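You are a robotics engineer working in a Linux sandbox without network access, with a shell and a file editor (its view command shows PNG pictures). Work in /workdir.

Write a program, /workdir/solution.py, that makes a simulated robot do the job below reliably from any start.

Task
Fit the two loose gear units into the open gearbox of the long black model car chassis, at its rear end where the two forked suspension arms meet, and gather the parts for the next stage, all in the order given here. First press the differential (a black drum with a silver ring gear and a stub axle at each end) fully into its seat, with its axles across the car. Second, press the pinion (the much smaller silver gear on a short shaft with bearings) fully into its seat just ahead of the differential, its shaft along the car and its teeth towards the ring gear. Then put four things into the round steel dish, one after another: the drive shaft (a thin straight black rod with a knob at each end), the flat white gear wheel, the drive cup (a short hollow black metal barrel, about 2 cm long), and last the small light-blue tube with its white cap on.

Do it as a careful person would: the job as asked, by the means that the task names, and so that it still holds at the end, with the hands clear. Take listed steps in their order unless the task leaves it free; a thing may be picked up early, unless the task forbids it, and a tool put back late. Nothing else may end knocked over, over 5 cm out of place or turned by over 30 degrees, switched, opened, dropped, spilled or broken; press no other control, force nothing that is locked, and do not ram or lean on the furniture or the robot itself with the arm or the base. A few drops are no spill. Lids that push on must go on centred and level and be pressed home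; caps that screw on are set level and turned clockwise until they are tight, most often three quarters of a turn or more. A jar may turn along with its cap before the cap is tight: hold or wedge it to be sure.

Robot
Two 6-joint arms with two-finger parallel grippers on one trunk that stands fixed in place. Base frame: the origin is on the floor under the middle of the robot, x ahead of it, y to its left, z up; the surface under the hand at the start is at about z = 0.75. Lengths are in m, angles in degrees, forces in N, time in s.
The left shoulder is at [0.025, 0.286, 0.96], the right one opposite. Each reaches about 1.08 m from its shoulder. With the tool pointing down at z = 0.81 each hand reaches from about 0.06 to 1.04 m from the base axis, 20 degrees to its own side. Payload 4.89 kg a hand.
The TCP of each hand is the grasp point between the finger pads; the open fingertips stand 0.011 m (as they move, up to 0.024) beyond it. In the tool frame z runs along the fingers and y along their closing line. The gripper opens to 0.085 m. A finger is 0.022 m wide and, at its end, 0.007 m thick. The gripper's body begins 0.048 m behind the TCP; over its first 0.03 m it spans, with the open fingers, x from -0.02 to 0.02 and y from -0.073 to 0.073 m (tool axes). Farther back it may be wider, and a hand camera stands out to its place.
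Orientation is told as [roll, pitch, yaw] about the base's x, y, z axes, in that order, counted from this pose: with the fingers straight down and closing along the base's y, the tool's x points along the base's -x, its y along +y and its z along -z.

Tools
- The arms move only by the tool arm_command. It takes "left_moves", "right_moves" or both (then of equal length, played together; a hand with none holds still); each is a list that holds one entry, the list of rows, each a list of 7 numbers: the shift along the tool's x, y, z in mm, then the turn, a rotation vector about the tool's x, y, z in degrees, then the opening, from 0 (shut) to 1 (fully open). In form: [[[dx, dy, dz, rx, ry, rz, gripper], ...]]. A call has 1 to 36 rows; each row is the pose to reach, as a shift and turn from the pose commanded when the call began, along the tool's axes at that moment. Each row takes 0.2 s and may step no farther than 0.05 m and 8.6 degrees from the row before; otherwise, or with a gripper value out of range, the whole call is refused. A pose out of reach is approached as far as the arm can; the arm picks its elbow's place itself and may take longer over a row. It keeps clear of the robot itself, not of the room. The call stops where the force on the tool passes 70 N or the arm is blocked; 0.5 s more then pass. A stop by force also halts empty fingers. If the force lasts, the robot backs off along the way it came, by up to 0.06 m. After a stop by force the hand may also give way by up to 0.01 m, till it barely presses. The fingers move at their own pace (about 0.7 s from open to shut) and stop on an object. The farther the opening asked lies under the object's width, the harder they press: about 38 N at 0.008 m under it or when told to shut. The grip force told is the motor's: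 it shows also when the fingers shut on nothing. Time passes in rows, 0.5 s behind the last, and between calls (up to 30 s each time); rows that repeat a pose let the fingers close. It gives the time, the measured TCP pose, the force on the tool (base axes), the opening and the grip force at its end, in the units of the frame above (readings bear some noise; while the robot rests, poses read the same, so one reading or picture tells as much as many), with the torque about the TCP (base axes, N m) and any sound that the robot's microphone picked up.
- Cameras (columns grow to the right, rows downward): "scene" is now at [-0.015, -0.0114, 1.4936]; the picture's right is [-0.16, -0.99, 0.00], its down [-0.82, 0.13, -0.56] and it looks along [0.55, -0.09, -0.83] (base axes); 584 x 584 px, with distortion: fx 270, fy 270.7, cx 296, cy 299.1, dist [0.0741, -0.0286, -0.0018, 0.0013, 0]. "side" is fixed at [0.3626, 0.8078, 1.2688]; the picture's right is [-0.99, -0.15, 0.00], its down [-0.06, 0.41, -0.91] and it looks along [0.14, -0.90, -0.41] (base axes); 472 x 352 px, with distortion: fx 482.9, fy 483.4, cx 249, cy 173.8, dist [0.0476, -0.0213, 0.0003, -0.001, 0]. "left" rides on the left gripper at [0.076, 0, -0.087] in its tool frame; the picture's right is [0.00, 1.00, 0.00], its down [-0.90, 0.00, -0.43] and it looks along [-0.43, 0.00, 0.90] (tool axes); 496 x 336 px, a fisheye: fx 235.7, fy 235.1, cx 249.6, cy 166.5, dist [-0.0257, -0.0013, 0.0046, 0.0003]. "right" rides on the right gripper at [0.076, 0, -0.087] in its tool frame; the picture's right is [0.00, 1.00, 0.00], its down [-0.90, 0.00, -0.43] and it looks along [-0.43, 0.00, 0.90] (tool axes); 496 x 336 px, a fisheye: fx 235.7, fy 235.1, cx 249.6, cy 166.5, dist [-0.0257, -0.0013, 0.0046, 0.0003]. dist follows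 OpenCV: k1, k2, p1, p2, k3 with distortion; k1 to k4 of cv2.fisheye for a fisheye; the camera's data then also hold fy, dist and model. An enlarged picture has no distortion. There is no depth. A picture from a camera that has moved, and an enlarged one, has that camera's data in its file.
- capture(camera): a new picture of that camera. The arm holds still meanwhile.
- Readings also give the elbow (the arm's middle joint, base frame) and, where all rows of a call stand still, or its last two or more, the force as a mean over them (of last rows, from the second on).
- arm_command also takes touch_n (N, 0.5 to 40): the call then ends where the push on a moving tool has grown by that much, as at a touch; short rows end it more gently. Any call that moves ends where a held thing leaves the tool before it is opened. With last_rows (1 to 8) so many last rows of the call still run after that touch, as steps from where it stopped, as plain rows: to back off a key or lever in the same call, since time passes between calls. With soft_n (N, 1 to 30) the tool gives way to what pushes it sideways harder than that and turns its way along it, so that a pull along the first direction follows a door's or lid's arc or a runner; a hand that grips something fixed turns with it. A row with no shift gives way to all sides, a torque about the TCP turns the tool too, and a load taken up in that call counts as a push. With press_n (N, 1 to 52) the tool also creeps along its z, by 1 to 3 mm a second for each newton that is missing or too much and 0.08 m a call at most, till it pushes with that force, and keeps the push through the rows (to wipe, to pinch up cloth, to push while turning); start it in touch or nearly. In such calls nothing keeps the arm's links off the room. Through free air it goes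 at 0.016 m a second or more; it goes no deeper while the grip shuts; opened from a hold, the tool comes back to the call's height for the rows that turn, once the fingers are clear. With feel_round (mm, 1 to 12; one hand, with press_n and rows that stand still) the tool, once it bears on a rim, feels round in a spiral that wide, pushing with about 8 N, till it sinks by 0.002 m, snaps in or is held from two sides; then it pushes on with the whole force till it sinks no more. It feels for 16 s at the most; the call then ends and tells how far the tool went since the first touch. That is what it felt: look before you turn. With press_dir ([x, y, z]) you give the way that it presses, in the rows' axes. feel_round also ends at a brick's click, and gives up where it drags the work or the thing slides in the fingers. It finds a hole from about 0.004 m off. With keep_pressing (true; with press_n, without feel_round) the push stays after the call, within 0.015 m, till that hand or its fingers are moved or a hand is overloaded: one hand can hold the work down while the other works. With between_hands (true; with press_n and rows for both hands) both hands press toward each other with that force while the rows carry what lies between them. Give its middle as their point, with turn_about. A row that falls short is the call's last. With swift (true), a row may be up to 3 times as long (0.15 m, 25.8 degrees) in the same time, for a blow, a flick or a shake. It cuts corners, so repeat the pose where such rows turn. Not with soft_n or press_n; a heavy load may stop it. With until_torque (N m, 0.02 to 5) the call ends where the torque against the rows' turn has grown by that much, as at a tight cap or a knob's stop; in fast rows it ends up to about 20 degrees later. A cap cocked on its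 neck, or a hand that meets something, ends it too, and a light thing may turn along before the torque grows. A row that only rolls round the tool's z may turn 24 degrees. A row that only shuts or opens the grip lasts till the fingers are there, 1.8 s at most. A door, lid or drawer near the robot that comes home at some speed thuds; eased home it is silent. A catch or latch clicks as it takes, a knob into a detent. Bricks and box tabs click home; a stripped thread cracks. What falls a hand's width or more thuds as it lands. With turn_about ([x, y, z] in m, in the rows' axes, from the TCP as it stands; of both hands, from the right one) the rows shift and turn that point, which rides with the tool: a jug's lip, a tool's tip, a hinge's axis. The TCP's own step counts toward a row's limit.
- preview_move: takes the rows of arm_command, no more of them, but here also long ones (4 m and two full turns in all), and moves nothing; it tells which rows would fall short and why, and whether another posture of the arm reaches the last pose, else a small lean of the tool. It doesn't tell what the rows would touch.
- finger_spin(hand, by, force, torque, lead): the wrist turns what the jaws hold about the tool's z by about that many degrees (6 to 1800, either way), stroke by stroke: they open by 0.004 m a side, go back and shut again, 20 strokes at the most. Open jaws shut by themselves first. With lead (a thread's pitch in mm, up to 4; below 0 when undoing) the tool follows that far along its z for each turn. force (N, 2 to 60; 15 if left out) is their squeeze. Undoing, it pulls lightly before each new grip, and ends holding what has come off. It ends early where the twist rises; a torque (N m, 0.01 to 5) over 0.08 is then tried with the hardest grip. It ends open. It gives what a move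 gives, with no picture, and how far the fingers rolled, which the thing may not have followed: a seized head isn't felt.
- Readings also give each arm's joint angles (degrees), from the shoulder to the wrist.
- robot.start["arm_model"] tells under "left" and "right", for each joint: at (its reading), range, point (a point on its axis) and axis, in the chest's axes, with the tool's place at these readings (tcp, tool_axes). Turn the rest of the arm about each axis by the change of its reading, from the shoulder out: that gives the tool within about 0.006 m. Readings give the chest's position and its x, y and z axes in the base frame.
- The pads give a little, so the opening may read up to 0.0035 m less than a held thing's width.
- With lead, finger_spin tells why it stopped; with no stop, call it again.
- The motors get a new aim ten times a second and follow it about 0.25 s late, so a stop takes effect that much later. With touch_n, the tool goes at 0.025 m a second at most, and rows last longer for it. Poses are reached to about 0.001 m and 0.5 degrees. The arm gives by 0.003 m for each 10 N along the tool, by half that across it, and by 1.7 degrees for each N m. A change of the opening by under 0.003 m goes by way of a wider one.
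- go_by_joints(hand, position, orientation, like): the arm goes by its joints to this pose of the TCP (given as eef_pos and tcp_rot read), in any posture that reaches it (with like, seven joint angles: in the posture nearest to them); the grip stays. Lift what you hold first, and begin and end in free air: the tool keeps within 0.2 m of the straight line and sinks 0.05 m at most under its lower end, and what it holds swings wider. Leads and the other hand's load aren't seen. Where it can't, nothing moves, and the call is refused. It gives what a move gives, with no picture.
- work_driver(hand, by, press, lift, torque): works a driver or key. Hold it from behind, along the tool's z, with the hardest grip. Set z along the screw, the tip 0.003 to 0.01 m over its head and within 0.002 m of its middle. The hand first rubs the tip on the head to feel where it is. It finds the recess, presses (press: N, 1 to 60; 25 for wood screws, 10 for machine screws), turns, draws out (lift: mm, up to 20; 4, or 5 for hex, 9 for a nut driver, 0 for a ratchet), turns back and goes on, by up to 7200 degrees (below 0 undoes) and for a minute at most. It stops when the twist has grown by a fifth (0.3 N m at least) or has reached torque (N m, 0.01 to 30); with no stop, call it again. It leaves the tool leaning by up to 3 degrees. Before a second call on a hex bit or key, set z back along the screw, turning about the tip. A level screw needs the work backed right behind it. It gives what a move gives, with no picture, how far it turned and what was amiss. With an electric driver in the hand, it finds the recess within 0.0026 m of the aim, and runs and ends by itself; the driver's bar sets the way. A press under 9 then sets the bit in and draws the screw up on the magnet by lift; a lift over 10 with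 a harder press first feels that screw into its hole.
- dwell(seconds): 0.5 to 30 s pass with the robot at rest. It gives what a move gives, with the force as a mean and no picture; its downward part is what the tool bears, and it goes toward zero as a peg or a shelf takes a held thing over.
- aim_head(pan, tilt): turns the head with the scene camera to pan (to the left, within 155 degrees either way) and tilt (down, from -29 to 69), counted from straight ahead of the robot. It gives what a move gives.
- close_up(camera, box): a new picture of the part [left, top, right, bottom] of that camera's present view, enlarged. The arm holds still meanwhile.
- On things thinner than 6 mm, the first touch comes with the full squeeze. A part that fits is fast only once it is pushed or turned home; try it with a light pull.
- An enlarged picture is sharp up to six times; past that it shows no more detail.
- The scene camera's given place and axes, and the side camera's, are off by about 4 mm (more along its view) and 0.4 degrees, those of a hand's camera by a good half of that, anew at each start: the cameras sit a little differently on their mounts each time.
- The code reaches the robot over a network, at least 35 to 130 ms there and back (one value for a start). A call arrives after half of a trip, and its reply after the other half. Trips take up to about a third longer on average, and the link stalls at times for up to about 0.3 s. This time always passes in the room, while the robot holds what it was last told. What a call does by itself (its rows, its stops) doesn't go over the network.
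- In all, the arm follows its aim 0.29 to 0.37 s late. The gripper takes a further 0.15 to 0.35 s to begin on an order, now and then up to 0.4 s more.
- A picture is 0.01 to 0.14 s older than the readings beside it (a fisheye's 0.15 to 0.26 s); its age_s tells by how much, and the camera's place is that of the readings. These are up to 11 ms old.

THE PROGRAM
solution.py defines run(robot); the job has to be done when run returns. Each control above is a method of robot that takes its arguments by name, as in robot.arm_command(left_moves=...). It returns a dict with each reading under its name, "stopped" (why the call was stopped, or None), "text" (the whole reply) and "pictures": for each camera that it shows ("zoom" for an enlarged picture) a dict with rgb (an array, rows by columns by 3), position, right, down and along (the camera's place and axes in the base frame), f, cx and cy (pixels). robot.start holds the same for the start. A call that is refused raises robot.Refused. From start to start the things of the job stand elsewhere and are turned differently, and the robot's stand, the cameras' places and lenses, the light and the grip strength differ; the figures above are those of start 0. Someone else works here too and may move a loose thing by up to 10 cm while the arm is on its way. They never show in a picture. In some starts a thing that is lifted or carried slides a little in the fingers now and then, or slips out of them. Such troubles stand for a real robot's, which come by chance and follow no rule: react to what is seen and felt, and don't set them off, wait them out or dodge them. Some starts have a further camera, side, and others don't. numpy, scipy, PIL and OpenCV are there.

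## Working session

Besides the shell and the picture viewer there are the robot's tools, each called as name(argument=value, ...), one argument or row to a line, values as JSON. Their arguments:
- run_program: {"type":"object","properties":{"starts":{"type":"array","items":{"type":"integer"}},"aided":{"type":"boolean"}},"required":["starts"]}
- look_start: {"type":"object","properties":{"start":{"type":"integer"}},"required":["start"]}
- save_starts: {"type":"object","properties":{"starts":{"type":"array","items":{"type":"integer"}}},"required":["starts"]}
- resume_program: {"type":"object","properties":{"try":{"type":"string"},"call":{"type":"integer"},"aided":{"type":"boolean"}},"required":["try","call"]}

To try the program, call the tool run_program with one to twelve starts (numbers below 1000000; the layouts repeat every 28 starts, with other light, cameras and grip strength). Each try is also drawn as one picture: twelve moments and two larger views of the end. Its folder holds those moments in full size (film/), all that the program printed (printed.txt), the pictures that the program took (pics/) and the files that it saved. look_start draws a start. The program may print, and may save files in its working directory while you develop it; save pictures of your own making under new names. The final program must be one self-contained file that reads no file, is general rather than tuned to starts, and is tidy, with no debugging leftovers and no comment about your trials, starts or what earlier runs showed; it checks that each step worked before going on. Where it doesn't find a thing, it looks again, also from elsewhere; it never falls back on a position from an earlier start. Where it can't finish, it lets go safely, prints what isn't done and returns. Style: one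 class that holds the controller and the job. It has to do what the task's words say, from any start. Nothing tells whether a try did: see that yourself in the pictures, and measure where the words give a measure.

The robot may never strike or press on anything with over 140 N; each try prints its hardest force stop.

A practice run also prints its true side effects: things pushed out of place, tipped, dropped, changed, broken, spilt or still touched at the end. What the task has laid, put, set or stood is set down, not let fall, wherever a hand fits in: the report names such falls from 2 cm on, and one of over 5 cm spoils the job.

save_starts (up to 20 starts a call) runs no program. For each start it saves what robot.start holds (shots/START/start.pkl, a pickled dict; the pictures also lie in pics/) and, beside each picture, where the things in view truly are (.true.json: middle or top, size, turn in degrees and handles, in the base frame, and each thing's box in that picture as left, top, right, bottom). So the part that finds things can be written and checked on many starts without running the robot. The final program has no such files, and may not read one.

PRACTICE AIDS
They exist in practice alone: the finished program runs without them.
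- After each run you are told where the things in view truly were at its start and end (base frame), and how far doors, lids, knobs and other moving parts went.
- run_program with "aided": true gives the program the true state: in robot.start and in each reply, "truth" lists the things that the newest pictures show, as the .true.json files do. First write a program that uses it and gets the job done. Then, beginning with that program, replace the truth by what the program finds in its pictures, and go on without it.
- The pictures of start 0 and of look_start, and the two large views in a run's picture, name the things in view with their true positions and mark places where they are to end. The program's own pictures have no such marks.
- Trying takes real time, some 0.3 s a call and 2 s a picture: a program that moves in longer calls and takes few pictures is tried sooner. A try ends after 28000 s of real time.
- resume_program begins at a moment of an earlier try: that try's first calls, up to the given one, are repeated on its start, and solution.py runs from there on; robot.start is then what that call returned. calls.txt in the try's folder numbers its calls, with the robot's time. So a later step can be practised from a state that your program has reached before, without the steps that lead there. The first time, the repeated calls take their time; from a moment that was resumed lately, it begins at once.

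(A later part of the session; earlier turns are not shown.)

resume_program(
  try="107_start842",
  call=306,
  aided=true,
)

```text
start 842: the program ran to its end; ended at 718 s after 98 calls; force stops 0; side effects: none; picture: runs/108_start842/film.png
truly, at the start (base frame, m): model car chassis middle [0.843, -0.171, 0.766], turned -179.0 degrees; drive shaft middle [0.42, -0.168, 0.753], turned -69.0 degrees; steel parts dish middle [0.405, 0.006, 0.76], turned -167.0 degrees; spur gear middle [0.37, -0.245, 0.752], turned -170.0 degrees; drive cup middle [0.754, 0.132, 0.756], turned 47.0 degrees; thread lock tube middle [0.679, 0.238, 0.756], turned 39.0 degrees; white cap middle [0.66, 0.261, 0.758], turned 39.0 degrees; cocktail stick middle [0.723, 0.242, 0.751], turned -18.0 degrees; cocktail stick middle [0.785, 0.275, 0.751], turned -59.0 degrees; 2 mm black hex key middle [0.65, 0.075, 0.751], turned -102.0 degrees; cocktail stick middle [0.8, 0.28, 0.751], turned -50.0 degrees; small screwdriver middle [0.585, 0.314, 0.758], turned 7.0 degrees; right suspension arm middle [0.792, 0.019, 0.779], turned to -0.0 degrees (shut 0.0, open 22.0); 3 mm silver hex key middle [0.562, 0.359, 0.751], turned -10.0 degrees; pinion shaft middle [0.55, 0.051, 0.756], turned to -0.0 degrees (shut 0.0, open 360.0); pinion in its bearings middle [0.55, 0.05, 0.756], turned -180.0 degrees
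truly, at the end (base frame, m): model car chassis middle [0.844, -0.171, 0.766], turned 180.0 degrees; drive shaft middle [0.405, -0.004, 0.758], turned 0.0 degrees; steel parts dish middle [0.405, 0.006, 0.76], turned -167.0 degrees; spur gear middle [0.404, 0.03, 0.756], turned -91.0 degrees; drive cup middle [0.404, -0.019, 0.76], turned 0.0 degrees; thread lock tube middle [0.405, 0.008, 0.76], turned -93.0 degrees; grub screw middle [0.406, -0.014, 0.764], turned to 0.0 degrees (shut 0.0, open 400.0); white cap middle [0.434, 0.007, 0.762], turned -93.0 degrees; steel washer middle [0.43, 0.014, 0.755], turned -127.0 degrees; steel washer middle [0.431, -0.007, 0.755], turned -167.0 degrees; parts scale tare button middle [0.529, 0.545, 0.769], slid to -0.0 (shut 0.0, open 0.002); 2 mm black hex key middle [0.65, 0.075, 0.751], turned -102.0 degrees; instruction sheet middle [0.335, 0.7, 0.75], its own corners [[0.223, 0.763, 0.75], [0.238, 0.615, 0.75], [0.447, 0.637, 0.75], [0.432, 0.785, 0.75]], 100% lying open; parts scale middle [0.615, 0.6, 0.759], turned -90.0 degrees; art brush middle [0.6, 0.458, 0.755], turned -1.0 degrees; art brush middle [0.615, 0.43, 0.755], turned 2.0 degrees
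truly, parts that move: right suspension arm turns from 0 (shut) to 22 (open) degrees: -0 at the start, -0 to 0.2 on the way, -0 at the end; pinion shaft turns from 0 (shut) to 360 (open) degrees: -0 at the start, -5.3 to 18.9 on the way, 18.5 at the end; parts scale tare button slides from 0 (shut) to 2 (open) mm: -0 at the start, -0 to -0 on the way, -0 at the end; crown gear turns from 0 (shut) to 360 (open) degrees: -0 at the start, -0.4 to 9.7 on the way, 9.5 at the end; shock absorber rod slides from 0 (shut) to 11 (open) mm: -0 at the start, -0 to -0 on the way, -0 at the end; tester knob turns from 0 (shut) to 135 (open) degrees: 45 at the start, 45 to 45 on the way, 45 at the end; left suspension arm turns from 0 (shut) to 22 (open) degrees: -0 at the start, -0 to -0 on the way, -0 at the end; tester switch slides from 0 (shut) to 10 (open) mm: 0 at the start, 0 to 0 on the way, 0 at the end
INSPECT left | differential [0.1 0.2 0.6] tilt0 | pinion [0.1 0.6 0.6] tilt0 | pull [2.1, 2.5, 2.4, 2.8] N chassis z0.767 tilt2 | re-press pinion: silent | pinion levered loose, same press: snap
```

resume_program(
  try="107_start854",
  call=258,
  aided=true,
)

```text
start 854: the program ran to its end; ended at 638 s after 99 calls; force stops 0; side effects: none; picture: runs/109_start854/film.png
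truly, at the start (base frame, m): model car chassis middle [0.893, -0.221, 0.766], turned -179.0 degrees; drive shaft middle [0.423, -0.25, 0.753], turned 35.0 degrees; steel parts dish middle [0.396, -0.037, 0.76], turned -2.0 degrees; spur gear middle [0.346, -0.26, 0.752], turned 179.0 degrees; drive cup middle [0.804, 0.082, 0.756], turned 47.0 degrees; thread lock tube middle [0.729, 0.188, 0.756], turned 39.0 degrees; small screwdriver middle [0.635, 0.264, 0.758], turned 7.0 degrees; white cap middle [0.71, 0.211, 0.758], turned 39.0 degrees; 3 mm silver hex key middle [0.612, 0.309, 0.751], turned -10.0 degrees; art brush middle [0.665, 0.38, 0.755], turned 2.0 degrees; model rear wing middle [0.74, -0.45, 0.781], turned -6.0 degrees; art brush middle [0.65, 0.408, 0.755], turned -1.0 degrees; 2 mm black hex key middle [0.7, 0.025, 0.751], turned -102.0 degrees; hub carrier middle [0.568, -0.514, 0.766], turned -70.0 degrees; gearbox cover middle [0.738, -0.232, 0.761], turned 176.0 degrees; pinion shaft middle [0.6, 0.001, 0.756], turned to -0.0 degrees (shut 0.0, open 360.0)
truly, at the end (base frame, m): model car chassis middle [0.892, -0.22, 0.766], turned -179.0 degrees; drive shaft middle [0.395, -0.048, 0.757], turned 1.0 degrees; steel parts dish middle [0.396, -0.037, 0.76], turned -2.0 degrees; spur gear middle [0.394, -0.013, 0.756], turned -91.0 degrees; drive cup middle [0.392, -0.061, 0.76], turned -93.0 degrees; thread lock tube middle [0.396, -0.035, 0.76], turned -92.0 degrees; grub screw middle [0.392, -0.056, 0.765], turned to 0.0 degrees (shut 0.0, open 400.0); white cap middle [0.426, -0.036, 0.762], turned -92.0 degrees; steel washer middle [0.374, -0.018, 0.755], turned -2.0 degrees; instruction sheet middle [0.385, 0.65, 0.75], its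 own corners [[0.273, 0.713, 0.75], [0.288, 0.565, 0.75], [0.497, 0.587, 0.75], [0.482, 0.734, 0.75]], 100% lying open; parts scale tare button middle [0.579, 0.495, 0.769], slid to -0.0 (shut 0.0, open 0.002); 2 mm black hex key middle [0.7, 0.025, 0.751], turned -102.0 degrees; parts scale middle [0.665, 0.55, 0.759], turned -90.0 degrees; small screwdriver middle [0.635, 0.264, 0.758], turned 7.0 degrees; art brush middle [0.65, 0.408, 0.755], turned -1.0 degrees; art brush middle [0.665, 0.38, 0.755], turned 2.0 degrees
truly, parts that move: pinion shaft turns from 0 (shut) to 360 (open) degrees: -0 at the start, -5.9 to 0.2 on the way, -4 at the end; parts scale tare button slides from 0 (shut) to 2 (open) mm: -0 at the start, -0 to -0 on the way, -0 at the end; crown gear turns from 0 (shut) to 360 (open) degrees: -0 at the start, -22.6 to -0 on the way, -22.1 at the end; shock absorber rod slides from 0 (shut) to 11 (open) mm: -0 at the start, -0 to -0 on the way, -0 at the end; tester switch slides from 0 (shut) to 10 (open) mm: 0 at the start, 0 to 0 on the way, 0 at the end; tester knob turns from 0 (shut) to 135 (open) degrees: 45 at the start, 45 to 45 on the way, 45 at the end; right suspension arm turns from 0 (shut) to 22 (open) degrees: -0 at the start, -0 to -0 on the way, -0 at the end; left suspension arm turns from 0 (shut) to 22 (open) degrees: -0 at the start, -0 to -0 on the way, -0 at the end
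INSPECT right | differential [ 1.1 -0.   0.4] tilt0 | pinion [-0.   0.1  0.4] tilt0 | pull [2.4, 2.3, 2.7, 2.6] N chassis z0.768 tilt3 | re-press pinion: silent | pinion levered loose, same press: snap
```

resume_program(
  try="107_start866",
  call=270,
  aided=true,
)

```text
start 866: the program ran to its end; ended at 669 s after 96 calls; force stops 0; side effects: none; picture: runs/110_start866/film.png
truly, at the start (base frame, m): model car chassis middle [0.877, -0.192, 0.766], turned 176.0 degrees; drive shaft middle [0.45, -0.093, 0.753], turned 38.0 degrees; steel parts dish middle [0.392, 0.071, 0.76], turned 148.0 degrees; spur gear middle [0.334, -0.147, 0.752], turned -157.0 degrees; drive cup middle [0.754, 0.132, 0.756], turned 47.0 degrees; thread lock tube middle [0.679, 0.238, 0.756], turned 39.0 degrees; white cap middle [0.66, 0.261, 0.758], turned 39.0 degrees; cocktail stick middle [0.723, 0.242, 0.751], turned -18.0 degrees; cocktail stick middle [0.785, 0.275, 0.751], turned -59.0 degrees; cocktail stick middle [0.8, 0.28, 0.751], turned -50.0 degrees; small screwdriver middle [0.585, 0.314, 0.758], turned 7.0 degrees; 2 mm black hex key middle [0.65, 0.075, 0.751], turned -102.0 degrees; 3 mm silver hex key middle [0.562, 0.359, 0.751], turned -10.0 degrees; crown gear middle [0.567, -0.05, 0.765], turned to -0.0 degrees (shut 0.0, open 360.0); differential middle [0.564, -0.05, 0.764], turned 180.0 degrees; art brush middle [0.615, 0.43, 0.755], turned 2.0 degrees
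truly, at the end (base frame, m): model car chassis middle [0.877, -0.192, 0.766], turned 177.0 degrees; drive shaft middle [0.392, 0.061, 0.758], turned 0.0 degrees; steel parts dish middle [0.392, 0.071, 0.76], turned 148.0 degrees; spur gear middle [0.393, 0.094, 0.756], turned -131.0 degrees; drive cup middle [0.392, 0.044, 0.76], turned 0.0 degrees; thread lock tube middle [0.391, 0.073, 0.76], turned -92.0 degrees; grub screw middle [0.394, 0.048, 0.764], turned to 0.0 degrees (shut 0.0, open 400.0); white cap middle [0.421, 0.073, 0.762], turned -92.0 degrees; steel washer middle [0.416, 0.06, 0.755], turned -172.0 degrees; steel washer middle [0.402, 0.043, 0.755], turned 149.0 degrees; parts scale tare button middle [0.529, 0.545, 0.769], slid to -0.0 (shut 0.0, open 0.002); 2 mm black hex key middle [0.65, 0.075, 0.751], turned -102.0 degrees; small screwdriver middle [0.585, 0.314, 0.758], turned 7.0 degrees; instruction sheet middle [0.335, 0.7, 0.75], its own corners [[0.223, 0.763, 0.75], [0.238, 0.615, 0.75], [0.447, 0.637, 0.75], [0.432, 0.785, 0.75]], 100% lying open; parts scale middle [0.615, 0.6, 0.759], turned -90.0 degrees; art brush middle [0.6, 0.458, 0.755], turned -1.0 degrees
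truly, parts that move: crown gear turns from 0 (shut) to 360 (open) degrees: -0 at the start, -0 to 5.8 on the way, 5.2 at the end; parts scale tare button slides from 0 (shut) to 2 (open) mm: -0 at the start, -0 to -0 on the way, -0 at the end; shock absorber rod slides from 0 (shut) to 11 (open) mm: -0 at the start, -0 to -0 on the way, -0 at the end; tester knob turns from 0 (shut) to 135 (open) degrees: 45 at the start, 45 to 45 on the way, 45 at the end; right suspension arm turns from 0 (shut) to 22 (open) degrees: -0 at the start, -0 to -0 on the way, -0 at the end; left suspension arm turns from 0 (shut) to 22 (open) degrees: -0 at the start, -0 to -0 on the way, -0 at the end; pinion shaft turns from 0 (shut) to 360 (open) degrees: -0 at the start, -0 to 6.7 on the way, 5.6 at the end; servo arm turns from -70 (shut) to 70 (open) degrees: 20 at the start, 20 to 20 on the way, 20 at the end
INSPECT left | differential [ 1.6 -0.   0.3] tilt0 | pinion [-0.2 -0.4  0.3] tilt0 | pull [1.6, 1.2, 2.4, 2.6] N chassis z0.768 tilt2 | re-press pinion: silent | pinion levered loose, same press: snap
```

resume_program(
  try="107_start862",
  call=237,
  aided=true,
)

```text
start 862: the program ran to its end; ended at 642 s after 96 calls; force stops 0; side effects: none; picture: runs/111_start862/film.png
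truly, at the start (base frame, m): model car chassis middle [0.943, -0.171, 0.766], turned -179.0 degrees; drive shaft middle [0.47, -0.136, 0.753], turned -34.0 degrees; steel parts dish middle [0.525, -0.004, 0.76], turned -160.0 degrees; spur gear middle [0.45, -0.262, 0.752], turned 117.0 degrees; drive cup middle [0.854, 0.132, 0.756], turned 47.0 degrees; thread lock tube middle [0.779, 0.238, 0.756], turned 39.0 degrees; small screwdriver middle [0.685, 0.314, 0.758], turned 7.0 degrees; white cap middle [0.76, 0.261, 0.758], turned 39.0 degrees; 3 mm silver hex key middle [0.662, 0.359, 0.751], turned -10.0 degrees; steel washer middle [0.548, 0.008, 0.755], turned -120.0 degrees; steel washer middle [0.552, -0.013, 0.755], turned -160.0 degrees; crown gear middle [0.667, -0.05, 0.765], turned to -0.0 degrees (shut 0.0, open 360.0); art brush middle [0.715, 0.43, 0.755], turned 2.0 degrees; gearbox cover middle [0.788, -0.182, 0.761], turned 176.0 degrees; hub carrier middle [0.618, -0.464, 0.766], turned -70.0 degrees; art brush middle [0.7, 0.458, 0.755], turned -1.0 degrees
truly, at the end (base frame, m): model car chassis middle [0.942, -0.17, 0.766], turned -179.0 degrees; drive shaft middle [0.525, -0.013, 0.758], turned 0.0 degrees; steel parts dish middle [0.525, -0.004, 0.76], turned -160.0 degrees; spur gear middle [0.526, 0.019, 0.756], turned -152.0 degrees; drive cup middle [0.525, -0.028, 0.76], turned 0.0 degrees; thread lock tube middle [0.524, -0.003, 0.76], turned -94.0 degrees; grub screw middle [0.527, -0.024, 0.764], turned to 0.0 degrees (shut 0.0, open 400.0); white cap middle [0.554, -0.004, 0.762], turned -94.0 degrees; steel washer middle [0.549, 0.008, 0.755], turned -120.0 degrees; steel washer middle [0.552, -0.013, 0.755], turned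 -160.0 degrees; 2 mm black hex key middle [0.75, 0.075, 0.751], turned -102.0 degrees; instruction sheet middle [0.435, 0.7, 0.75], its own corners [[0.323, 0.763, 0.75], [0.338, 0.615, 0.75], [0.547, 0.637, 0.75], [0.532, 0.784, 0.75]], 100% lying open; parts scale tare button middle [0.629, 0.545, 0.769], slid to -0.0 (shut 0.0, open 0.002); gearbox cover middle [0.788, -0.182, 0.761], turned 176.0 degrees; small screwdriver middle [0.685, 0.314, 0.758], turned 7.0 degrees; right suspension arm middle [0.891, 0.019, 0.779], turned to -0.0 degrees (shut 0.0, open 22.0)
truly, parts that move: crown gear turns from 0 (shut) to 360 (open) degrees: -0 at the start, -3.9 to 0.5 on the way, -0.1 at the end; parts scale tare button slides from 0 (shut) to 2 (open) mm: -0 at the start, -0 to -0 on the way, -0 at the end; shock absorber rod slides from 0 (shut) to 11 (open) mm: -0 at the start, -0 to -0 on the way, -0 at the end; tester switch slides from 0 (shut) to 10 (open) mm: 0 at the start, 0 to 0 on the way, 0 at the end; right suspension arm turns from 0 (shut) to 22 (open) degrees: -0 at the start, -0 to -0 on the way, -0 at the end; left suspension arm turns from 0 (shut) to 22 (open) degrees: -0 at the start, -0 to -0 on the way, -0 at the end; tester knob turns from 0 (shut) to 135 (open) degrees: 45 at the start, 45 to 45 on the way, 45 at the end; servo arm turns from -70 (shut) to 70 (open) degrees: 20 at the start, 20 to 20 on the way, 20 at the end
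INSPECT left | differential [0.3 0.4 0.5] tilt0 | pinion [ 0.4 -0.3  0.5] tilt0 | pull [-0.4, 0.2, 1.8, 3.2] N chassis z0.768 tilt2 | re-press pinion: silent | pinion levered loose, same press: snap
```

resume_program(
  try="107_start843",
  call=215,
  aided=true,
)

```text
start 843: the program ran to its end; ended at 601 s after 93 calls; force stops 0; side effects: none; picture: runs/112_start843/film.png
truly, at the start (base frame, m): model car chassis middle [0.893, -0.221, 0.766], turned -179.0 degrees; drive shaft middle [0.518, -0.308, 0.753], turned 30.0 degrees; steel parts dish middle [0.437, -0.084, 0.76], turned 90.0 degrees; spur gear middle [0.344, -0.269, 0.752], turned -37.0 degrees; drive cup middle [0.804, 0.082, 0.756], turned 47.0 degrees; thread lock tube middle [0.729, 0.188, 0.756], turned 39.0 degrees; white cap middle [0.71, 0.211, 0.758], turned 39.0 degrees; cocktail stick middle [0.773, 0.192, 0.751], turned -18.0 degrees; small screwdriver middle [0.635, 0.264, 0.758], turned 7.0 degrees; model rear wing middle [0.74, -0.45, 0.781], turned -6.0 degrees; 2 mm black hex key middle [0.7, 0.025, 0.751], turned -102.0 degrees; wheel nut middle [0.565, -0.56, 0.78], turned -120.0 degrees; 3 mm silver hex key middle [0.612, 0.309, 0.751], turned -10.0 degrees; hub carrier middle [0.568, -0.514, 0.766], turned -70.0 degrees; tester switch middle [0.64, -0.59, 0.78], slid to 0.0 (shut 0.0, open 0.01); hub carrier middle [0.567, -0.561, 0.766], turned -120.0 degrees
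truly, at the end (base frame, m): model car chassis middle [0.893, -0.221, 0.766], turned -179.0 degrees; drive shaft middle [0.436, -0.091, 0.757], turned 0.0 degrees; steel parts dish middle [0.437, -0.084, 0.76], turned 90.0 degrees; spur gear middle [0.437, -0.06, 0.756], turned 42.0 degrees; drive cup middle [0.436, -0.107, 0.761], turned 11.0 degrees; thread lock tube middle [0.435, -0.08, 0.76], turned -94.0 degrees; grub screw middle [0.438, -0.102, 0.765], turned to 0.0 degrees (shut 0.0, open 400.0); white cap middle [0.464, -0.082, 0.762], turned -94.0 degrees; steel washer middle [0.419, -0.106, 0.755], turned 90.0 degrees; steel washer middle [0.44, -0.113, 0.755], turned 132.0 degrees; instruction sheet middle [0.385, 0.65, 0.75], its own corners [[0.273, 0.713, 0.75], [0.288, 0.565, 0.75], [0.497, 0.587, 0.75], [0.482, 0.735, 0.75]], 100% lying open; parts scale tare button middle [0.579, 0.495, 0.769], slid to -0.0 (shut 0.0, open 0.002); 2 mm black hex key middle [0.7, 0.025, 0.751], turned -102.0 degrees; parts scale middle [0.665, 0.55, 0.759], turned -90.0 degrees; gearbox cover middle [0.738, -0.232, 0.761], turned 176.0 degrees; art brush middle [0.65, 0.408, 0.755], turned -1.0 degrees
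truly, parts that move: tester switch slides from 0 (shut) to 10 (open) mm: 0 at the start, 0 to 0 on the way, 0 at the end; parts scale tare button slides from 0 (shut) to 2 (open) mm: -0 at the start, -0 to -0 on the way, -0 at the end; tester knob turns from 0 (shut) to 135 (open) degrees: 45 at the start, 45 to 45 on the way, 45 at the end; shock absorber rod slides from 0 (shut) to 11 (open) mm: -0 at the start, -0 to -0 on the way, -0 at the end; left suspension arm turns from 0 (shut) to 22 (open) degrees: -0 at the start, -0 to -0 on the way, -0 at the end; right suspension arm turns from 0 (shut) to 22 (open) degrees: -0 at the start, -0 to -0 on the way, -0 at the end; crown gear turns from 0 (shut) to 360 (open) degrees: -0 at the start, -0 to 3.8 on the way, 0.1 at the end; pinion shaft turns from 0 (shut) to 360 (open) degrees: -0 at the start, -0 to 11 on the way, 3.9 at the end
INSPECT right | differential [0.7 0.  0.4] tilt0 | pinion [0.1 0.4 0.4] tilt0 | pull [0.1, 0.1, 2.1, 2.1] N chassis z0.768 tilt3 | re-press pinion: silent | pinion levered loose, same press: snap
```

resume_program(
  try="107_start848",
  call=210,
  aided=true,
)

```text
start 848: the program ran to its end; ended at 555 s after 92 calls; force stops 0; side effects: none; picture: runs/113_start848/film.png
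truly, at the start (base frame, m): model car chassis middle [0.843, -0.271, 0.766], turned -179.0 degrees; drive shaft middle [0.419, -0.193, 0.753], turned 128.0 degrees; steel parts dish middle [0.451, -0.01, 0.76], turned -23.0 degrees; spur gear middle [0.261, -0.242, 0.752], turned -12.0 degrees; drive cup middle [0.754, 0.032, 0.756], turned 47.0 degrees; thread lock tube middle [0.679, 0.138, 0.756], turned 39.0 degrees; white cap middle [0.66, 0.161, 0.758], turned 39.0 degrees; small screwdriver middle [0.585, 0.214, 0.758], turned 7.0 degrees; 3 mm silver hex key middle [0.562, 0.259, 0.751], turned -10.0 degrees; art brush middle [0.615, 0.33, 0.755], turned 2.0 degrees; grease pot lid middle [0.75, 0.37, 0.779], turned -80.0 degrees; art brush middle [0.6, 0.358, 0.755], turned -1.0 degrees; gearbox cover middle [0.688, -0.282, 0.761], turned 176.0 degrees; grease pot middle [0.75, 0.37, 0.765], turned -80.0 degrees; model rear wing middle [0.69, -0.5, 0.781], turned -6.0 degrees; blue cap middle [0.93, 0.32, 0.848], turned -75.0 degrees
truly, at the end (base frame, m): model car chassis middle [0.844, -0.271, 0.766], turned -179.0 degrees; drive shaft middle [0.451, -0.019, 0.757], turned 180.0 degrees; steel parts dish middle [0.451, -0.01, 0.76], turned -23.0 degrees; spur gear middle [0.45, 0.016, 0.757], turned 62.0 degrees; drive cup middle [0.45, -0.034, 0.76], turned 0.0 degrees; thread lock tube middle [0.449, -0.008, 0.76], turned -92.0 degrees; grub screw middle [0.452, -0.029, 0.764], turned to 0.0 degrees (shut 0.0, open 400.0); white cap middle [0.479, -0.009, 0.761], turned -92.0 degrees; steel washer middle [0.438, 0.015, 0.755], turned -23.0 degrees; 2 mm black hex key middle [0.65, -0.025, 0.751], turned -102.0 degrees; small screwdriver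 middle [0.585, 0.214, 0.758], turned 7.0 degrees; instruction sheet middle [0.335, 0.6, 0.75], its own corners [[0.223, 0.663, 0.75], [0.238, 0.515, 0.75], [0.447, 0.537, 0.75], [0.432, 0.684, 0.75]], 100% lying open; parts scale tare button middle [0.529, 0.445, 0.769], slid to -0.0 (shut 0.0, open 0.002); 3 mm silver hex key middle [0.562, 0.259, 0.751], turned -10.0 degrees; parts scale middle [0.615, 0.5, 0.759], turned -90.0 degrees; right suspension arm middle [0.792, -0.082, 0.779], turned to -0.0 degrees (shut 0.0, open 22.0)
truly, parts that move: parts scale tare button slides from 0 (shut) to 2 (open) mm: -0 at the start, -0 to -0 on the way, -0 at the end; crown gear turns from 0 (shut) to 360 (open) degrees: -0 at the start, -0 to 10.9 on the way, 10.7 at the end; shock absorber rod slides from 0 (shut) to 11 (open) mm: -0 at the start, -0 to -0 on the way, -0 at the end; tester switch slides from 0 (shut) to 10 (open) mm: 0 at the start, 0 to 0 on the way, 0 at the end; tester knob turns from 0 (shut) to 135 (open) degrees: 45 at the start, 45 to 45 on the way, 45 at the end; left suspension arm turns from 0 (shut) to 22 (open) degrees: -0 at the start, -0 to -0 on the way, -0 at the end; right suspension arm turns from 0 (shut) to 22 (open) degrees: -0 at the start, -0 to -0 on the way, -0 at the end; pinion shaft turns from 0 (shut) to 360 (open) degrees: -0 at the start, -0.4 to 1.4 on the way, 0.9 at the end
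INSPECT right | differential [ 0.8 -0.3  0.6] tilt0 | pinion [-0.3  0.3  0.6] tilt0 | pull [-0.4, 2.3, 2.4, 2.6] N chassis z0.768 tilt3 | re-press pinion: silent | pinion levered loose, same press: snap
```

resume_program(
  try="107_start852",
  call=213,
  aided=true,
)

```text
start 852: the program ran to its end; ended at 571 s after 94 calls; force stops 0; side effects: none; picture: runs/114_start852/film.png
truly, at the start (base frame, m): model car chassis middle [0.893, -0.221, 0.766], turned -179.0 degrees; drive shaft middle [0.468, -0.26, 0.753], turned 68.0 degrees; steel parts dish middle [0.429, 0.04, 0.76], turned -88.0 degrees; spur gear middle [0.38, -0.209, 0.752], turned -83.0 degrees; drive cup middle [0.804, 0.082, 0.756], turned 47.0 degrees; thread lock tube middle [0.729, 0.188, 0.756], turned 39.0 degrees; small screwdriver middle [0.635, 0.264, 0.758], turned 7.0 degrees; steel washer middle [0.425, 0.066, 0.755], turned -48.0 degrees; pinion shaft middle [0.6, 0.001, 0.756], turned to -0.0 degrees (shut 0.0, open 360.0); crown gear middle [0.617, -0.1, 0.765], turned to -0.0 degrees (shut 0.0, open 360.0); white cap middle [0.71, 0.211, 0.758], turned 39.0 degrees; 3 mm silver hex key middle [0.612, 0.309, 0.751], turned -10.0 degrees; 2 mm black hex key middle [0.7, 0.025, 0.751], turned -102.0 degrees; gearbox cover middle [0.738, -0.232, 0.761], turned 176.0 degrees; cocktail stick middle [0.773, 0.192, 0.751], turned -18.0 degrees; hub carrier middle [0.568, -0.514, 0.766], turned -70.0 degrees
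truly, at the end (base frame, m): model car chassis middle [0.893, -0.221, 0.766], turned -179.0 degrees; drive shaft middle [0.429, 0.03, 0.757], turned 0.0 degrees; steel parts dish middle [0.429, 0.039, 0.76], turned -87.0 degrees; spur gear middle [0.428, 0.063, 0.758], turned -9.0 degrees; drive cup middle [0.428, 0.015, 0.76], turned 0.0 degrees; thread lock tube middle [0.428, 0.042, 0.76], turned -96.0 degrees; grub screw middle [0.431, 0.02, 0.764], turned to 0.0 degrees (shut 0.0, open 400.0); white cap middle [0.458, 0.04, 0.762], turned -96.0 degrees; steel washer middle [0.424, 0.065, 0.755], turned -47.0 degrees; steel washer middle [0.446, 0.062, 0.755], turned -88.0 degrees; instruction sheet middle [0.385, 0.65, 0.75], its own corners [[0.273, 0.713, 0.75], [0.288, 0.565, 0.75], [0.497, 0.587, 0.75], [0.482, 0.734, 0.75]], 100% lying open; 2 mm black hex key middle [0.7, 0.025, 0.751], turned -102.0 degrees; parts scale tare button middle [0.579, 0.495, 0.769], slid to -0.0 (shut 0.0, open 0.002); small screwdriver middle [0.635, 0.264, 0.758], turned 7.0 degrees; 3 mm silver hex key middle [0.612, 0.309, 0.751], turned -10.0 degrees; parts scale middle [0.665, 0.55, 0.759], turned -90.0 degrees
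truly, parts that move: pinion shaft turns from 0 (shut) to 360 (open) degrees: -0 at the start, -0.8 to 18 on the way, 17.9 at the end; crown gear turns from 0 (shut) to 360 (open) degrees: -0 at the start, -4.4 to 5.1 on the way, 5.1 at the end; parts scale tare button slides from 0 (shut) to 2 (open) mm: -0 at the start, -0 to -0 on the way, -0 at the end; shock absorber rod slides from 0 (shut) to 11 (open) mm: -0 at the start, -0 to -0 on the way, -0 at the end; tester switch slides from 0 (shut) to 10 (open) mm: 0 at the start, 0 to 0 on the way, 0 at the end; tester knob turns from 0 (shut) to 135 (open) degrees: 45 at the start, 45 to 45 on the way, 45 at the end; left suspension arm turns from 0 (shut) to 22 (open) degrees: -0 at the start, -0 to -0 on the way, -0 at the end; right suspension arm turns from 0 (shut) to 22 (open) degrees: -0 at the start, -0 to -0 on the way, -0 at the end
INSPECT right | differential [0.8 0.1 0.5] tilt0 | pinion [0.1 0.2 0.5] tilt0 | pull [0.1, 0.2, 2.0, 2.6] N chassis z0.767 tilt2 | re-press pinion: silent | pinion levered loose, same press: snap
```

resume_program(
  try="107_start853",
  call=207,
  aided=true,
)

```text
start 853: the program ran to its end; ended at 595 s after 95 calls; force stops 0; side effects: none; picture: runs/115_start853/film.png
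truly, at the start (base frame, m): model car chassis middle [0.843, -0.171, 0.766], turned -179.0 degrees; drive shaft middle [0.452, -0.233, 0.753], turned -59.0 degrees; steel parts dish middle [0.411, 0.002, 0.76], turned 46.0 degrees; spur gear middle [0.283, -0.225, 0.752], turned -130.0 degrees; drive cup middle [0.754, 0.132, 0.756], turned 47.0 degrees; thread lock tube middle [0.679, 0.238, 0.756], turned 39.0 degrees; small screwdriver middle [0.585, 0.314, 0.758], turned 7.0 degrees; white cap middle [0.66, 0.261, 0.758], turned 39.0 degrees; 3 mm silver hex key middle [0.562, 0.359, 0.751], turned -10.0 degrees; art brush middle [0.615, 0.43, 0.755], turned 2.0 degrees; art brush middle [0.6, 0.458, 0.755], turned -1.0 degrees; crown gear middle [0.567, -0.05, 0.765], turned to -0.0 degrees (shut 0.0, open 360.0); differential middle [0.564, -0.05, 0.764], turned 180.0 degrees; 2 mm black hex key middle [0.65, 0.075, 0.751], turned -102.0 degrees; gearbox cover middle [0.688, -0.182, 0.761], turned 176.0 degrees; pinion shaft middle [0.55, 0.051, 0.756], turned to -0.0 degrees (shut 0.0, open 360.0)
truly, at the end (base frame, m): model car chassis middle [0.843, -0.171, 0.766], turned -179.0 degrees; drive shaft middle [0.411, -0.009, 0.757], turned 1.0 degrees; steel parts dish middle [0.411, 0.002, 0.76], turned 46.0 degrees; spur gear middle [0.412, 0.025, 0.756], turned -53.0 degrees; drive cup middle [0.41, -0.023, 0.76], turned 0.0 degrees; thread lock tube middle [0.409, 0.004, 0.76], turned -92.0 degrees; grub screw middle [0.413, -0.018, 0.764], turned to 0.0 degrees (shut 0.0, open 400.0); white cap middle [0.439, 0.004, 0.762], turned -92.0 degrees; steel washer middle [0.395, -0.019, 0.755], turned 86.0 degrees; steel washer middle [0.383, -0.001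, 0.755], turned 46.0 degrees; parts scale tare button middle [0.529, 0.545, 0.769], slid to -0.0 (shut 0.0, open 0.002); 2 mm black hex key middle [0.65, 0.075, 0.751], turned -102.0 degrees; instruction sheet middle [0.335, 0.7, 0.75], its own corners [[0.223, 0.763, 0.75], [0.238, 0.615, 0.75], [0.447, 0.637, 0.75], [0.432, 0.785, 0.75]], 100% lying open; parts scale middle [0.615, 0.6, 0.759], turned -90.0 degrees; art brush middle [0.6, 0.458, 0.755], turned -1.0 degrees; gearbox cover middle [0.688, -0.182, 0.761], turned 176.0 degrees
truly, parts that move: crown gear turns from 0 (shut) to 360 (open) degrees: -0 at the start, -0.7 to 5.6 on the way, 5.6 at the end; pinion shaft turns from 0 (shut) to 360 (open) degrees: -0 at the start, -0 to 19.5 on the way, 19.5 at the end; parts scale tare button slides from 0 (shut) to 2 (open) mm: -0 at the start, -0 to -0 on the way, -0 at the end; shock absorber rod slides from 0 (shut) to 11 (open) mm: -0 at the start, -0 to -0 on the way, -0 at the end; tester knob turns from 0 (shut) to 135 (open) degrees: 45 at the start, 45 to 45 on the way, 45 at the end; right suspension arm turns from 0 (shut) to 22 (open) degrees: -0 at the start, -0 to -0 on the way, -0 at the end; left suspension arm turns from 0 (shut) to 22 (open) degrees: -0 at the start, -0 to -0 on the way, -0 at the end; tester switch slides from 0 (shut) to 10 (open) mm: 0 at the start, 0 to 0 on the way, 0 at the end
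INSPECT right | differential [ 0.6 -0.2  0.2] tilt0 | pinion [-0.1  0.5  0.2] tilt0 | pull [2.4, 2.5, 2.3, 2.4] N chassis z0.767 tilt2 | re-press pinion: silent | pinion levered loose, same press: snap
```

resume_program(
  try="107_start864",
  call=216,
  aided=true,
)

```text
start 864: the program ran to its end; ended at 624 s after 107 calls; force stops 0; side effects: none; picture: runs/116_start864/film.png
truly, at the start (base frame, m): model car chassis middle [0.893, -0.271, 0.766], turned -179.0 degrees; drive shaft middle [0.474, -0.322, 0.753], turned 52.0 degrees; steel parts dish middle [0.452, -0.028, 0.76], turned -168.0 degrees; spur gear middle [0.382, -0.224, 0.752], turned 25.0 degrees; drive cup middle [0.804, 0.032, 0.756], turned 47.0 degrees; thread lock tube middle [0.729, 0.138, 0.756], turned 39.0 degrees; hub carrier middle [0.568, -0.564, 0.766], turned -70.0 degrees; wheel nut middle [0.565, -0.61, 0.78], turned -120.0 degrees; model rear wing middle [0.74, -0.5, 0.781], turned -6.0 degrees; hub carrier middle [0.567, -0.611, 0.766], turned -120.0 degrees; tester switch middle [0.64, -0.64, 0.78], slid to 0.0 (shut 0.0, open 0.01); tester knob middle [0.67, -0.645, 0.782], turned to 45.0 degrees (shut 0.0, open 135.0); small screwdriver middle [0.635, 0.214, 0.758], turned 7.0 degrees; nine volt battery middle [0.719, -0.629, 0.778], turned -90.0 degrees; servo tester middle [0.681, -0.645, 0.763], turned -90.0 degrees; model shock absorber middle [0.567, -0.665, 0.757], turned -90.0 degrees
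truly, at the end (base frame, m): model car chassis middle [0.892, -0.27, 0.766], turned -179.0 degrees; drive shaft middle [0.452, -0.037, 0.758], turned 0.0 degrees; steel parts dish middle [0.452, -0.028, 0.76], turned -168.0 degrees; spur gear middle [0.453, -0.004, 0.756], turned 103.0 degrees; drive cup middle [0.452, -0.055, 0.76], turned 0.0 degrees; thread lock tube middle [0.45, -0.025, 0.76], turned -92.0 degrees; grub screw middle [0.454, -0.051, 0.764], turned to 0.0 degrees (shut 0.0, open 400.0); white cap middle [0.48, -0.025, 0.762], turned -92.0 degrees; steel washer middle [0.478, -0.02, 0.755], turned -128.0 degrees; steel washer middle [0.478, -0.041, 0.755], turned -168.0 degrees; instruction sheet middle [0.385, 0.6, 0.75], its own corners [[0.273, 0.663, 0.75], [0.288, 0.515, 0.75], [0.497, 0.537, 0.75], [0.482, 0.685, 0.75]], 100% lying open; 2 mm black hex key middle [0.7, -0.025, 0.751], turned -102.0 degrees; small screwdriver middle [0.635, 0.214, 0.758], turned 7.0 degrees; parts scale tare button middle [0.579, 0.445, 0.769], slid to -0.0 (shut 0.0, open 0.002); 3 mm silver hex key middle [0.612, 0.259, 0.751], turned -10.0 degrees; parts scale middle [0.665, 0.5, 0.759], turned -90.0 degrees
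truly, parts that move: tester switch slides from 0 (shut) to 10 (open) mm: 0 at the start, 0 to 0 on the way, 0 at the end; tester knob turns from 0 (shut) to 135 (open) degrees: 45 at the start, 45 to 45 on the way, 45 at the end; parts scale tare button slides from 0 (shut) to 2 (open) mm: -0 at the start, -0 to -0 on the way, -0 at the end; shock absorber rod slides from 0 (shut) to 11 (open) mm: -0 at the start, -0 to -0 on the way, -0 at the end; left suspension arm turns from 0 (shut) to 22 (open) degrees: -0 at the start, -0 to -0 on the way, -0 at the end; right suspension arm turns from 0 (shut) to 22 (open) degrees: -0 at the start, -0 to -0 on the way, -0 at the end; crown gear turns from 0 (shut) to 360 (open) degrees: -0 at the start, -2.8 to 5.8 on the way, 5.6 at the end; pinion shaft turns from 0 (shut) to 360 (open) degrees: -0 at the start, -0 to 26.1 on the way, 26.1 at the end
INSPECT right | differential [ 1.3 -0.3  0.3] tilt0 | pinion [-0.2 -0.3  0.3] tilt0 | pull [2.0, 3.0, 3.4, 3.1] N chassis z0.767 tilt1 | re-press pinion: silent | pinion levered loose, same press: snap
```

resume_program(
  try="107_start867",
  call=208,
  aided=true,
)

```text
start 867: the program ran to its end; ended at 570 s after 93 calls; force stops 0; side effects: none; picture: runs/117_start867/film.png
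truly, at the start (base frame, m): model car chassis middle [0.843, -0.221, 0.766], turned -179.0 degrees; drive shaft middle [0.468, -0.317, 0.753], turned 52.0 degrees; steel parts dish middle [0.443, -0.025, 0.76], turned -76.0 degrees; spur gear middle [0.302, -0.241, 0.752], turned -154.0 degrees; drive cup middle [0.754, 0.082, 0.756], turned 47.0 degrees; thread lock tube middle [0.679, 0.188, 0.756], turned 39.0 degrees; white cap middle [0.66, 0.211, 0.758], turned 39.0 degrees; small screwdriver middle [0.585, 0.264, 0.758], turned 7.0 degrees; 3 mm silver hex key middle [0.562, 0.309, 0.751], turned -10.0 degrees; 2 mm black hex key middle [0.65, 0.025, 0.751], turned -102.0 degrees; art brush middle [0.615, 0.38, 0.755], turned 2.0 degrees; pinion shaft middle [0.55, 0.001, 0.756], turned to -0.0 degrees (shut 0.0, open 360.0); pinion in its bearings middle [0.55, 0.0, 0.756], turned 180.0 degrees; art brush middle [0.6, 0.408, 0.755], turned -1.0 degrees; grease pot lid middle [0.75, 0.42, 0.779], turned -80.0 degrees; model rear wing middle [0.69, -0.45, 0.781], turned -6.0 degrees
truly, at the end (base frame, m): model car chassis middle [0.843, -0.222, 0.766], turned -179.0 degrees; drive shaft middle [0.443, -0.035, 0.757], turned 0.0 degrees; steel parts dish middle [0.443, -0.025, 0.76], turned -76.0 degrees; spur gear middle [0.443, -0.001, 0.758], turned -75.0 degrees; drive cup middle [0.443, -0.054, 0.76], turned 0.0 degrees; thread lock tube middle [0.442, -0.024, 0.76], turned -94.0 degrees; grub screw middle [0.446, -0.049, 0.764], turned to 0.0 degrees (shut 0.0, open 400.0); white cap middle [0.472, -0.025, 0.762], turned -94.0 degrees; steel washer middle [0.434, 0.0, 0.755], turned -36.0 degrees; steel washer middle [0.455, 0.001, 0.755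], turned -76.0 degrees; 2 mm black hex key middle [0.65, 0.025, 0.751], turned -102.0 degrees; parts scale tare button middle [0.529, 0.495, 0.769], slid to -0.0 (shut 0.0, open 0.002); instruction sheet middle [0.335, 0.65, 0.75], its own corners [[0.223, 0.713, 0.75], [0.238, 0.565, 0.75], [0.447, 0.587, 0.75], [0.432, 0.734, 0.75]], 100% lying open; parts scale middle [0.615, 0.55, 0.759], turned -90.0 degrees; small screwdriver middle [0.585, 0.264, 0.758], turned 7.0 degrees; gearbox cover middle [0.688, -0.232, 0.761], turned 176.0 degrees
truly, parts that move: pinion shaft turns from 0 (shut) to 360 (open) degrees: -0 at the start, -0.2 to 2.1 on the way, 1.8 at the end; parts scale tare button slides from 0 (shut) to 2 (open) mm: -0 at the start, -0 to -0 on the way, -0 at the end; crown gear turns from 0 (shut) to 360 (open) degrees: -0 at the start, -0 to 3.2 on the way, 3.2 at the end; shock absorber rod slides from 0 (shut) to 11 (open) mm: -0 at the start, -0 to -0 on the way, -0 at the end; tester switch slides from 0 (shut) to 10 (open) mm: 0 at the start, 0 to 0 on the way, 0 at the end; left suspension arm turns from 0 (shut) to 22 (open) degrees: -0 at the start, -0 to -0 on the way, -0 at the end; right suspension arm turns from 0 (shut) to 22 (open) degrees: -0 at the start, -0 to -0 on the way, -0 at the end; grub screw turns from 0 (shut) to 400 (open) degrees: 0 at the start, 0 to 0 on the way, 0 at the end
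INSPECT right | differential [ 1.1 -0.1 -0.3] tilt0 | pinion [-0.   0.  -0.3] tilt0 | pull [2.1, 2.7, 2.3, 2.2] N chassis z0.767 tilt2 | re-press pinion: silent | pinion levered loose, same press: snap
```

resume_program(
  try="107_start840",
  call=218,
  aided=true,
)

```text
start 840: the program ran to its end; ended at 590 s after 93 calls; force stops 0; side effects: none; picture: runs/118_start840/film.png
truly, at the start (base frame, m): model car chassis middle [0.893, -0.221, 0.766], turned -179.0 degrees; drive shaft middle [0.475, -0.185, 0.753], turned -40.0 degrees; steel parts dish middle [0.486, -0.037, 0.76], turned 52.0 degrees; spur gear middle [0.379, -0.231, 0.752], turned 68.0 degrees; drive cup middle [0.804, 0.082, 0.756], turned 47.0 degrees; thread lock tube middle [0.729, 0.188, 0.756], turned 39.0 degrees; model rear wing middle [0.74, -0.45, 0.781], turned -6.0 degrees; white cap middle [0.71, 0.211, 0.758], turned 39.0 degrees; small screwdriver middle [0.635, 0.264, 0.758], turned 7.0 degrees; 3 mm silver hex key middle [0.612, 0.309, 0.751], turned -10.0 degrees; art brush middle [0.665, 0.38, 0.755], turned 2.0 degrees; hub carrier middle [0.568, -0.514, 0.766], turned -70.0 degrees; nine volt battery middle [0.719, -0.579, 0.778], turned -90.0 degrees; wheel nut middle [0.565, -0.56, 0.78], turned -120.0 degrees; cocktail stick middle [0.773, 0.192, 0.751], turned -18.0 degrees; tester switch middle [0.64, -0.59, 0.78], slid to 0.0 (shut 0.0, open 0.01)
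truly, at the end (base frame, m): model car chassis middle [0.893, -0.221, 0.766], turned -179.0 degrees; drive shaft middle [0.486, -0.046, 0.758], turned 0.0 degrees; steel parts dish middle [0.486, -0.037, 0.76], turned 52.0 degrees; spur gear middle [0.484, -0.013, 0.756], turned 148.0 degrees; drive cup middle [0.485, -0.065, 0.76], turned 0.0 degrees; thread lock tube middle [0.483, -0.035, 0.76], turned -94.0 degrees; grub screw middle [0.488, -0.06, 0.764], turned to 0.0 degrees (shut 0.0, open 400.0); white cap middle [0.513, -0.036, 0.762], turned -94.0 degrees; steel washer middle [0.473, -0.059, 0.755], turned 92.0 degrees; steel washer middle [0.458, -0.044, 0.755], turned 52.0 degrees; 2 mm black hex key middle [0.7, 0.025, 0.751], turned -102.0 degrees; instruction sheet middle [0.385, 0.65, 0.75], its own corners [[0.273, 0.713, 0.75], [0.288, 0.565, 0.75], [0.497, 0.587, 0.75], [0.482, 0.734, 0.75]], 100% lying open; parts scale tare button middle [0.579, 0.495, 0.769], slid to -0.0 (shut 0.0, open 0.002); gearbox cover middle [0.738, -0.232, 0.761], turned 176.0 degrees; small screwdriver middle [0.635, 0.264, 0.758], turned 7.0 degrees; parts scale middle [0.665, 0.55, 0.759], turned -90.0 degrees
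truly, parts that move: tester switch slides from 0 (shut) to 10 (open) mm: 0 at the start, 0 to 0 on the way, 0 at the end; parts scale tare button slides from 0 (shut) to 2 (open) mm: -0 at the start, -0 to -0 on the way, -0 at the end; tester knob turns from 0 (shut) to 135 (open) degrees: 45 at the start, 45 to 45 on the way, 45 at the end; shock absorber rod slides from 0 (shut) to 11 (open) mm: -0 at the start, -0 to -0 on the way, -0 at the end; right suspension arm turns from 0 (shut) to 22 (open) degrees: -0 at the start, -0 to -0 on the way, -0 at the end; left suspension arm turns from 0 (shut) to 22 (open) degrees: -0 at the start, -0 to -0 on the way, -0 at the end; crown gear turns from 0 (shut) to 360 (open) degrees: -0 at the start, -19.2 to -0 on the way, -19.2 at the end; pinion shaft turns from 0 (shut) to 360 (open) degrees: -0 at the start, -55.9 to 2.2 on the way, -54.3 at the end
INSPECT right | differential [1.  0.1 0.7] tilt0 | pinion [0.2 0.1 0.7] tilt0 | pull [-0.0, 2.8, 2.9, 3.1] N chassis z0.768 tilt2 | re-press pinion: silent | pinion levered loose, same press: snap
```

resume_program(
  try="107_start841",
  call=224,
  aided=true,
)

```text
start 841: the program ran to its end; ended at 589 s after 94 calls; force stops 0; side effects: none; picture: runs/119_start841/film.png
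truly, at the start (base frame, m): model car chassis middle [0.893, -0.221, 0.766], turned -179.0 degrees; drive shaft middle [0.472, -0.268, 0.753], turned -33.0 degrees; steel parts dish middle [0.376, -0.036, 0.76], turned 151.0 degrees; spur gear middle [0.331, -0.192, 0.752], turned 63.0 degrees; drive cup middle [0.804, 0.082, 0.756], turned 47.0 degrees; thread lock tube middle [0.729, 0.188, 0.756], turned 39.0 degrees; small screwdriver middle [0.635, 0.264, 0.758], turned 7.0 degrees; white cap middle [0.71, 0.211, 0.758], turned 39.0 degrees; 3 mm silver hex key middle [0.612, 0.309, 0.751], turned -10.0 degrees; cocktail stick middle [0.773, 0.192, 0.751], turned -18.0 degrees; art brush middle [0.665, 0.38, 0.755], turned 2.0 degrees; pinion shaft middle [0.6, 0.001, 0.756], turned to -0.0 degrees (shut 0.0, open 360.0); pinion in its bearings middle [0.6, 0.0, 0.756], turned -180.0 degrees; 2 mm black hex key middle [0.7, 0.025, 0.751], turned -102.0 degrees; art brush middle [0.65, 0.408, 0.755], turned -1.0 degrees; crown gear middle [0.617, -0.1, 0.765], turned to -0.0 degrees (shut 0.0, open 360.0)
truly, at the end (base frame, m): model car chassis middle [0.892, -0.22, 0.766], turned -179.0 degrees; drive shaft middle [0.374, -0.046, 0.758], turned 0.0 degrees; steel parts dish middle [0.376, -0.036, 0.76], turned 151.0 degrees; spur gear middle [0.375, -0.013, 0.756], turned 134.0 degrees; drive cup middle [0.376, -0.061, 0.76], turned -1.0 degrees; thread lock tube middle [0.375, -0.035, 0.76], turned -93.0 degrees; grub screw middle [0.378, -0.056, 0.764], turned to 0.0 degrees (shut 0.0, open 400.0); white cap middle [0.405, -0.036, 0.762], turned -93.0 degrees; steel washer middle [0.401, -0.045, 0.755], turned -169.0 degrees; steel washer middle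 [0.387, -0.062, 0.755], turned 151.0 degrees; instruction sheet middle [0.385, 0.65, 0.75], its own corners [[0.273, 0.713, 0.75], [0.288, 0.565, 0.75], [0.497, 0.587, 0.75], [0.482, 0.735, 0.75]], 100% lying open; parts scale tare button middle [0.579, 0.495, 0.769], slid to -0.0 (shut 0.0, open 0.002); 2 mm black hex key middle [0.7, 0.025, 0.751], turned -102.0 degrees; parts scale middle [0.665, 0.55, 0.759], turned -90.0 degrees; art brush middle [0.65, 0.408, 0.755], turned -1.0 degrees; small screwdriver middle [0.635, 0.264, 0.758], turned 7.0 degrees
truly, parts that move: pinion shaft turns from 0 (shut) to 360 (open) degrees: -0 at the start, -0 to 23.4 on the way, 22.7 at the end; crown gear turns from 0 (shut) to 360 (open) degrees: -0 at the start, -0.4 to 6.5 on the way, 6.2 at the end; parts scale tare button slides from 0 (shut) to 2 (open) mm: -0 at the start, -0 to -0 on the way, -0 at the end; shock absorber rod slides from 0 (shut) to 11 (open) mm: -0 at the start, -0 to -0 on the way, -0 at the end; tester knob turns from 0 (shut) to 135 (open) degrees: 45 at the start, 45 to 45 on the way, 45 at the end; right suspension arm turns from 0 (shut) to 22 (open) degrees: -0 at the start, -0 to -0 on the way, -0 at the end; left suspension arm turns from 0 (shut) to 22 (open) degrees: -0 at the start, -0 to -0 on the way, -0 at the end; tester switch slides from 0 (shut) to 10 (open) mm: 0 at the start, 0 to 0 on the way, 0 at the end
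INSPECT right | differential [ 0.4 -0.4  0.2] tilt0 | pinion [-0.4  0.7  0.2] tilt0 | pull [2.7, 2.1, 2.6, 2.5] N chassis z0.767 tilt1 | re-press pinion: silent | pinion levered loose, same press: snap
```

```bash
cd /workdir && cp final_103.py solution.py && md5sum solution.py runs/107_start840/solution.py
```

```text
47f2194d695d4c0ed59fde22f87d7277  solution.py
47f2194d695d4c0ed59fde22f87d7277  runs/107_start840/solution.py
```

```bash
cd /workdir && md5sum solution.py final_103.py && ls runs | tail -30 && for s in 842 854 866; do echo == $s; ls runs/107_start$s; cat runs/107_start$s/printed.txt; done
```

```text
47f2194d695d4c0ed59fde22f87d7277  solution.py
47f2194d695d4c0ed59fde22f87d7277  final_103.py
103_start705
103_start709
103_start721
104_start709
105_start721
106_start705
107_start840
107_start841
107_start842
107_start843
107_start848
107_start852
107_start853
107_start854
107_start862
107_start864
107_start866
107_start867
108_start842
109_start854
110_start866
111_start862
112_start843
113_start848
114_start852
115_start853
116_start864
117_start867
118_start840
119_start841
== 842
calls.txt
film
film.png
pics
printed.txt
solution.py
Trying again: stopped in row 16 (left hand): the held thing left the tool; the commanded pose is now the measured one
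Trying again: the pinion needs a better hold
== 854
calls.txt
film
film.png
pics
printed.txt
solution.py
Trying again: stopped in row 7 (right hand): the held thing left the tool; the commanded pose is now the measured one
== 866
calls.txt
film
film.png
pics
printed.txt
solution.py
Trying again: stopped in row 5 (right hand): the held thing left the tool; the commanded pose is now the measured one
```

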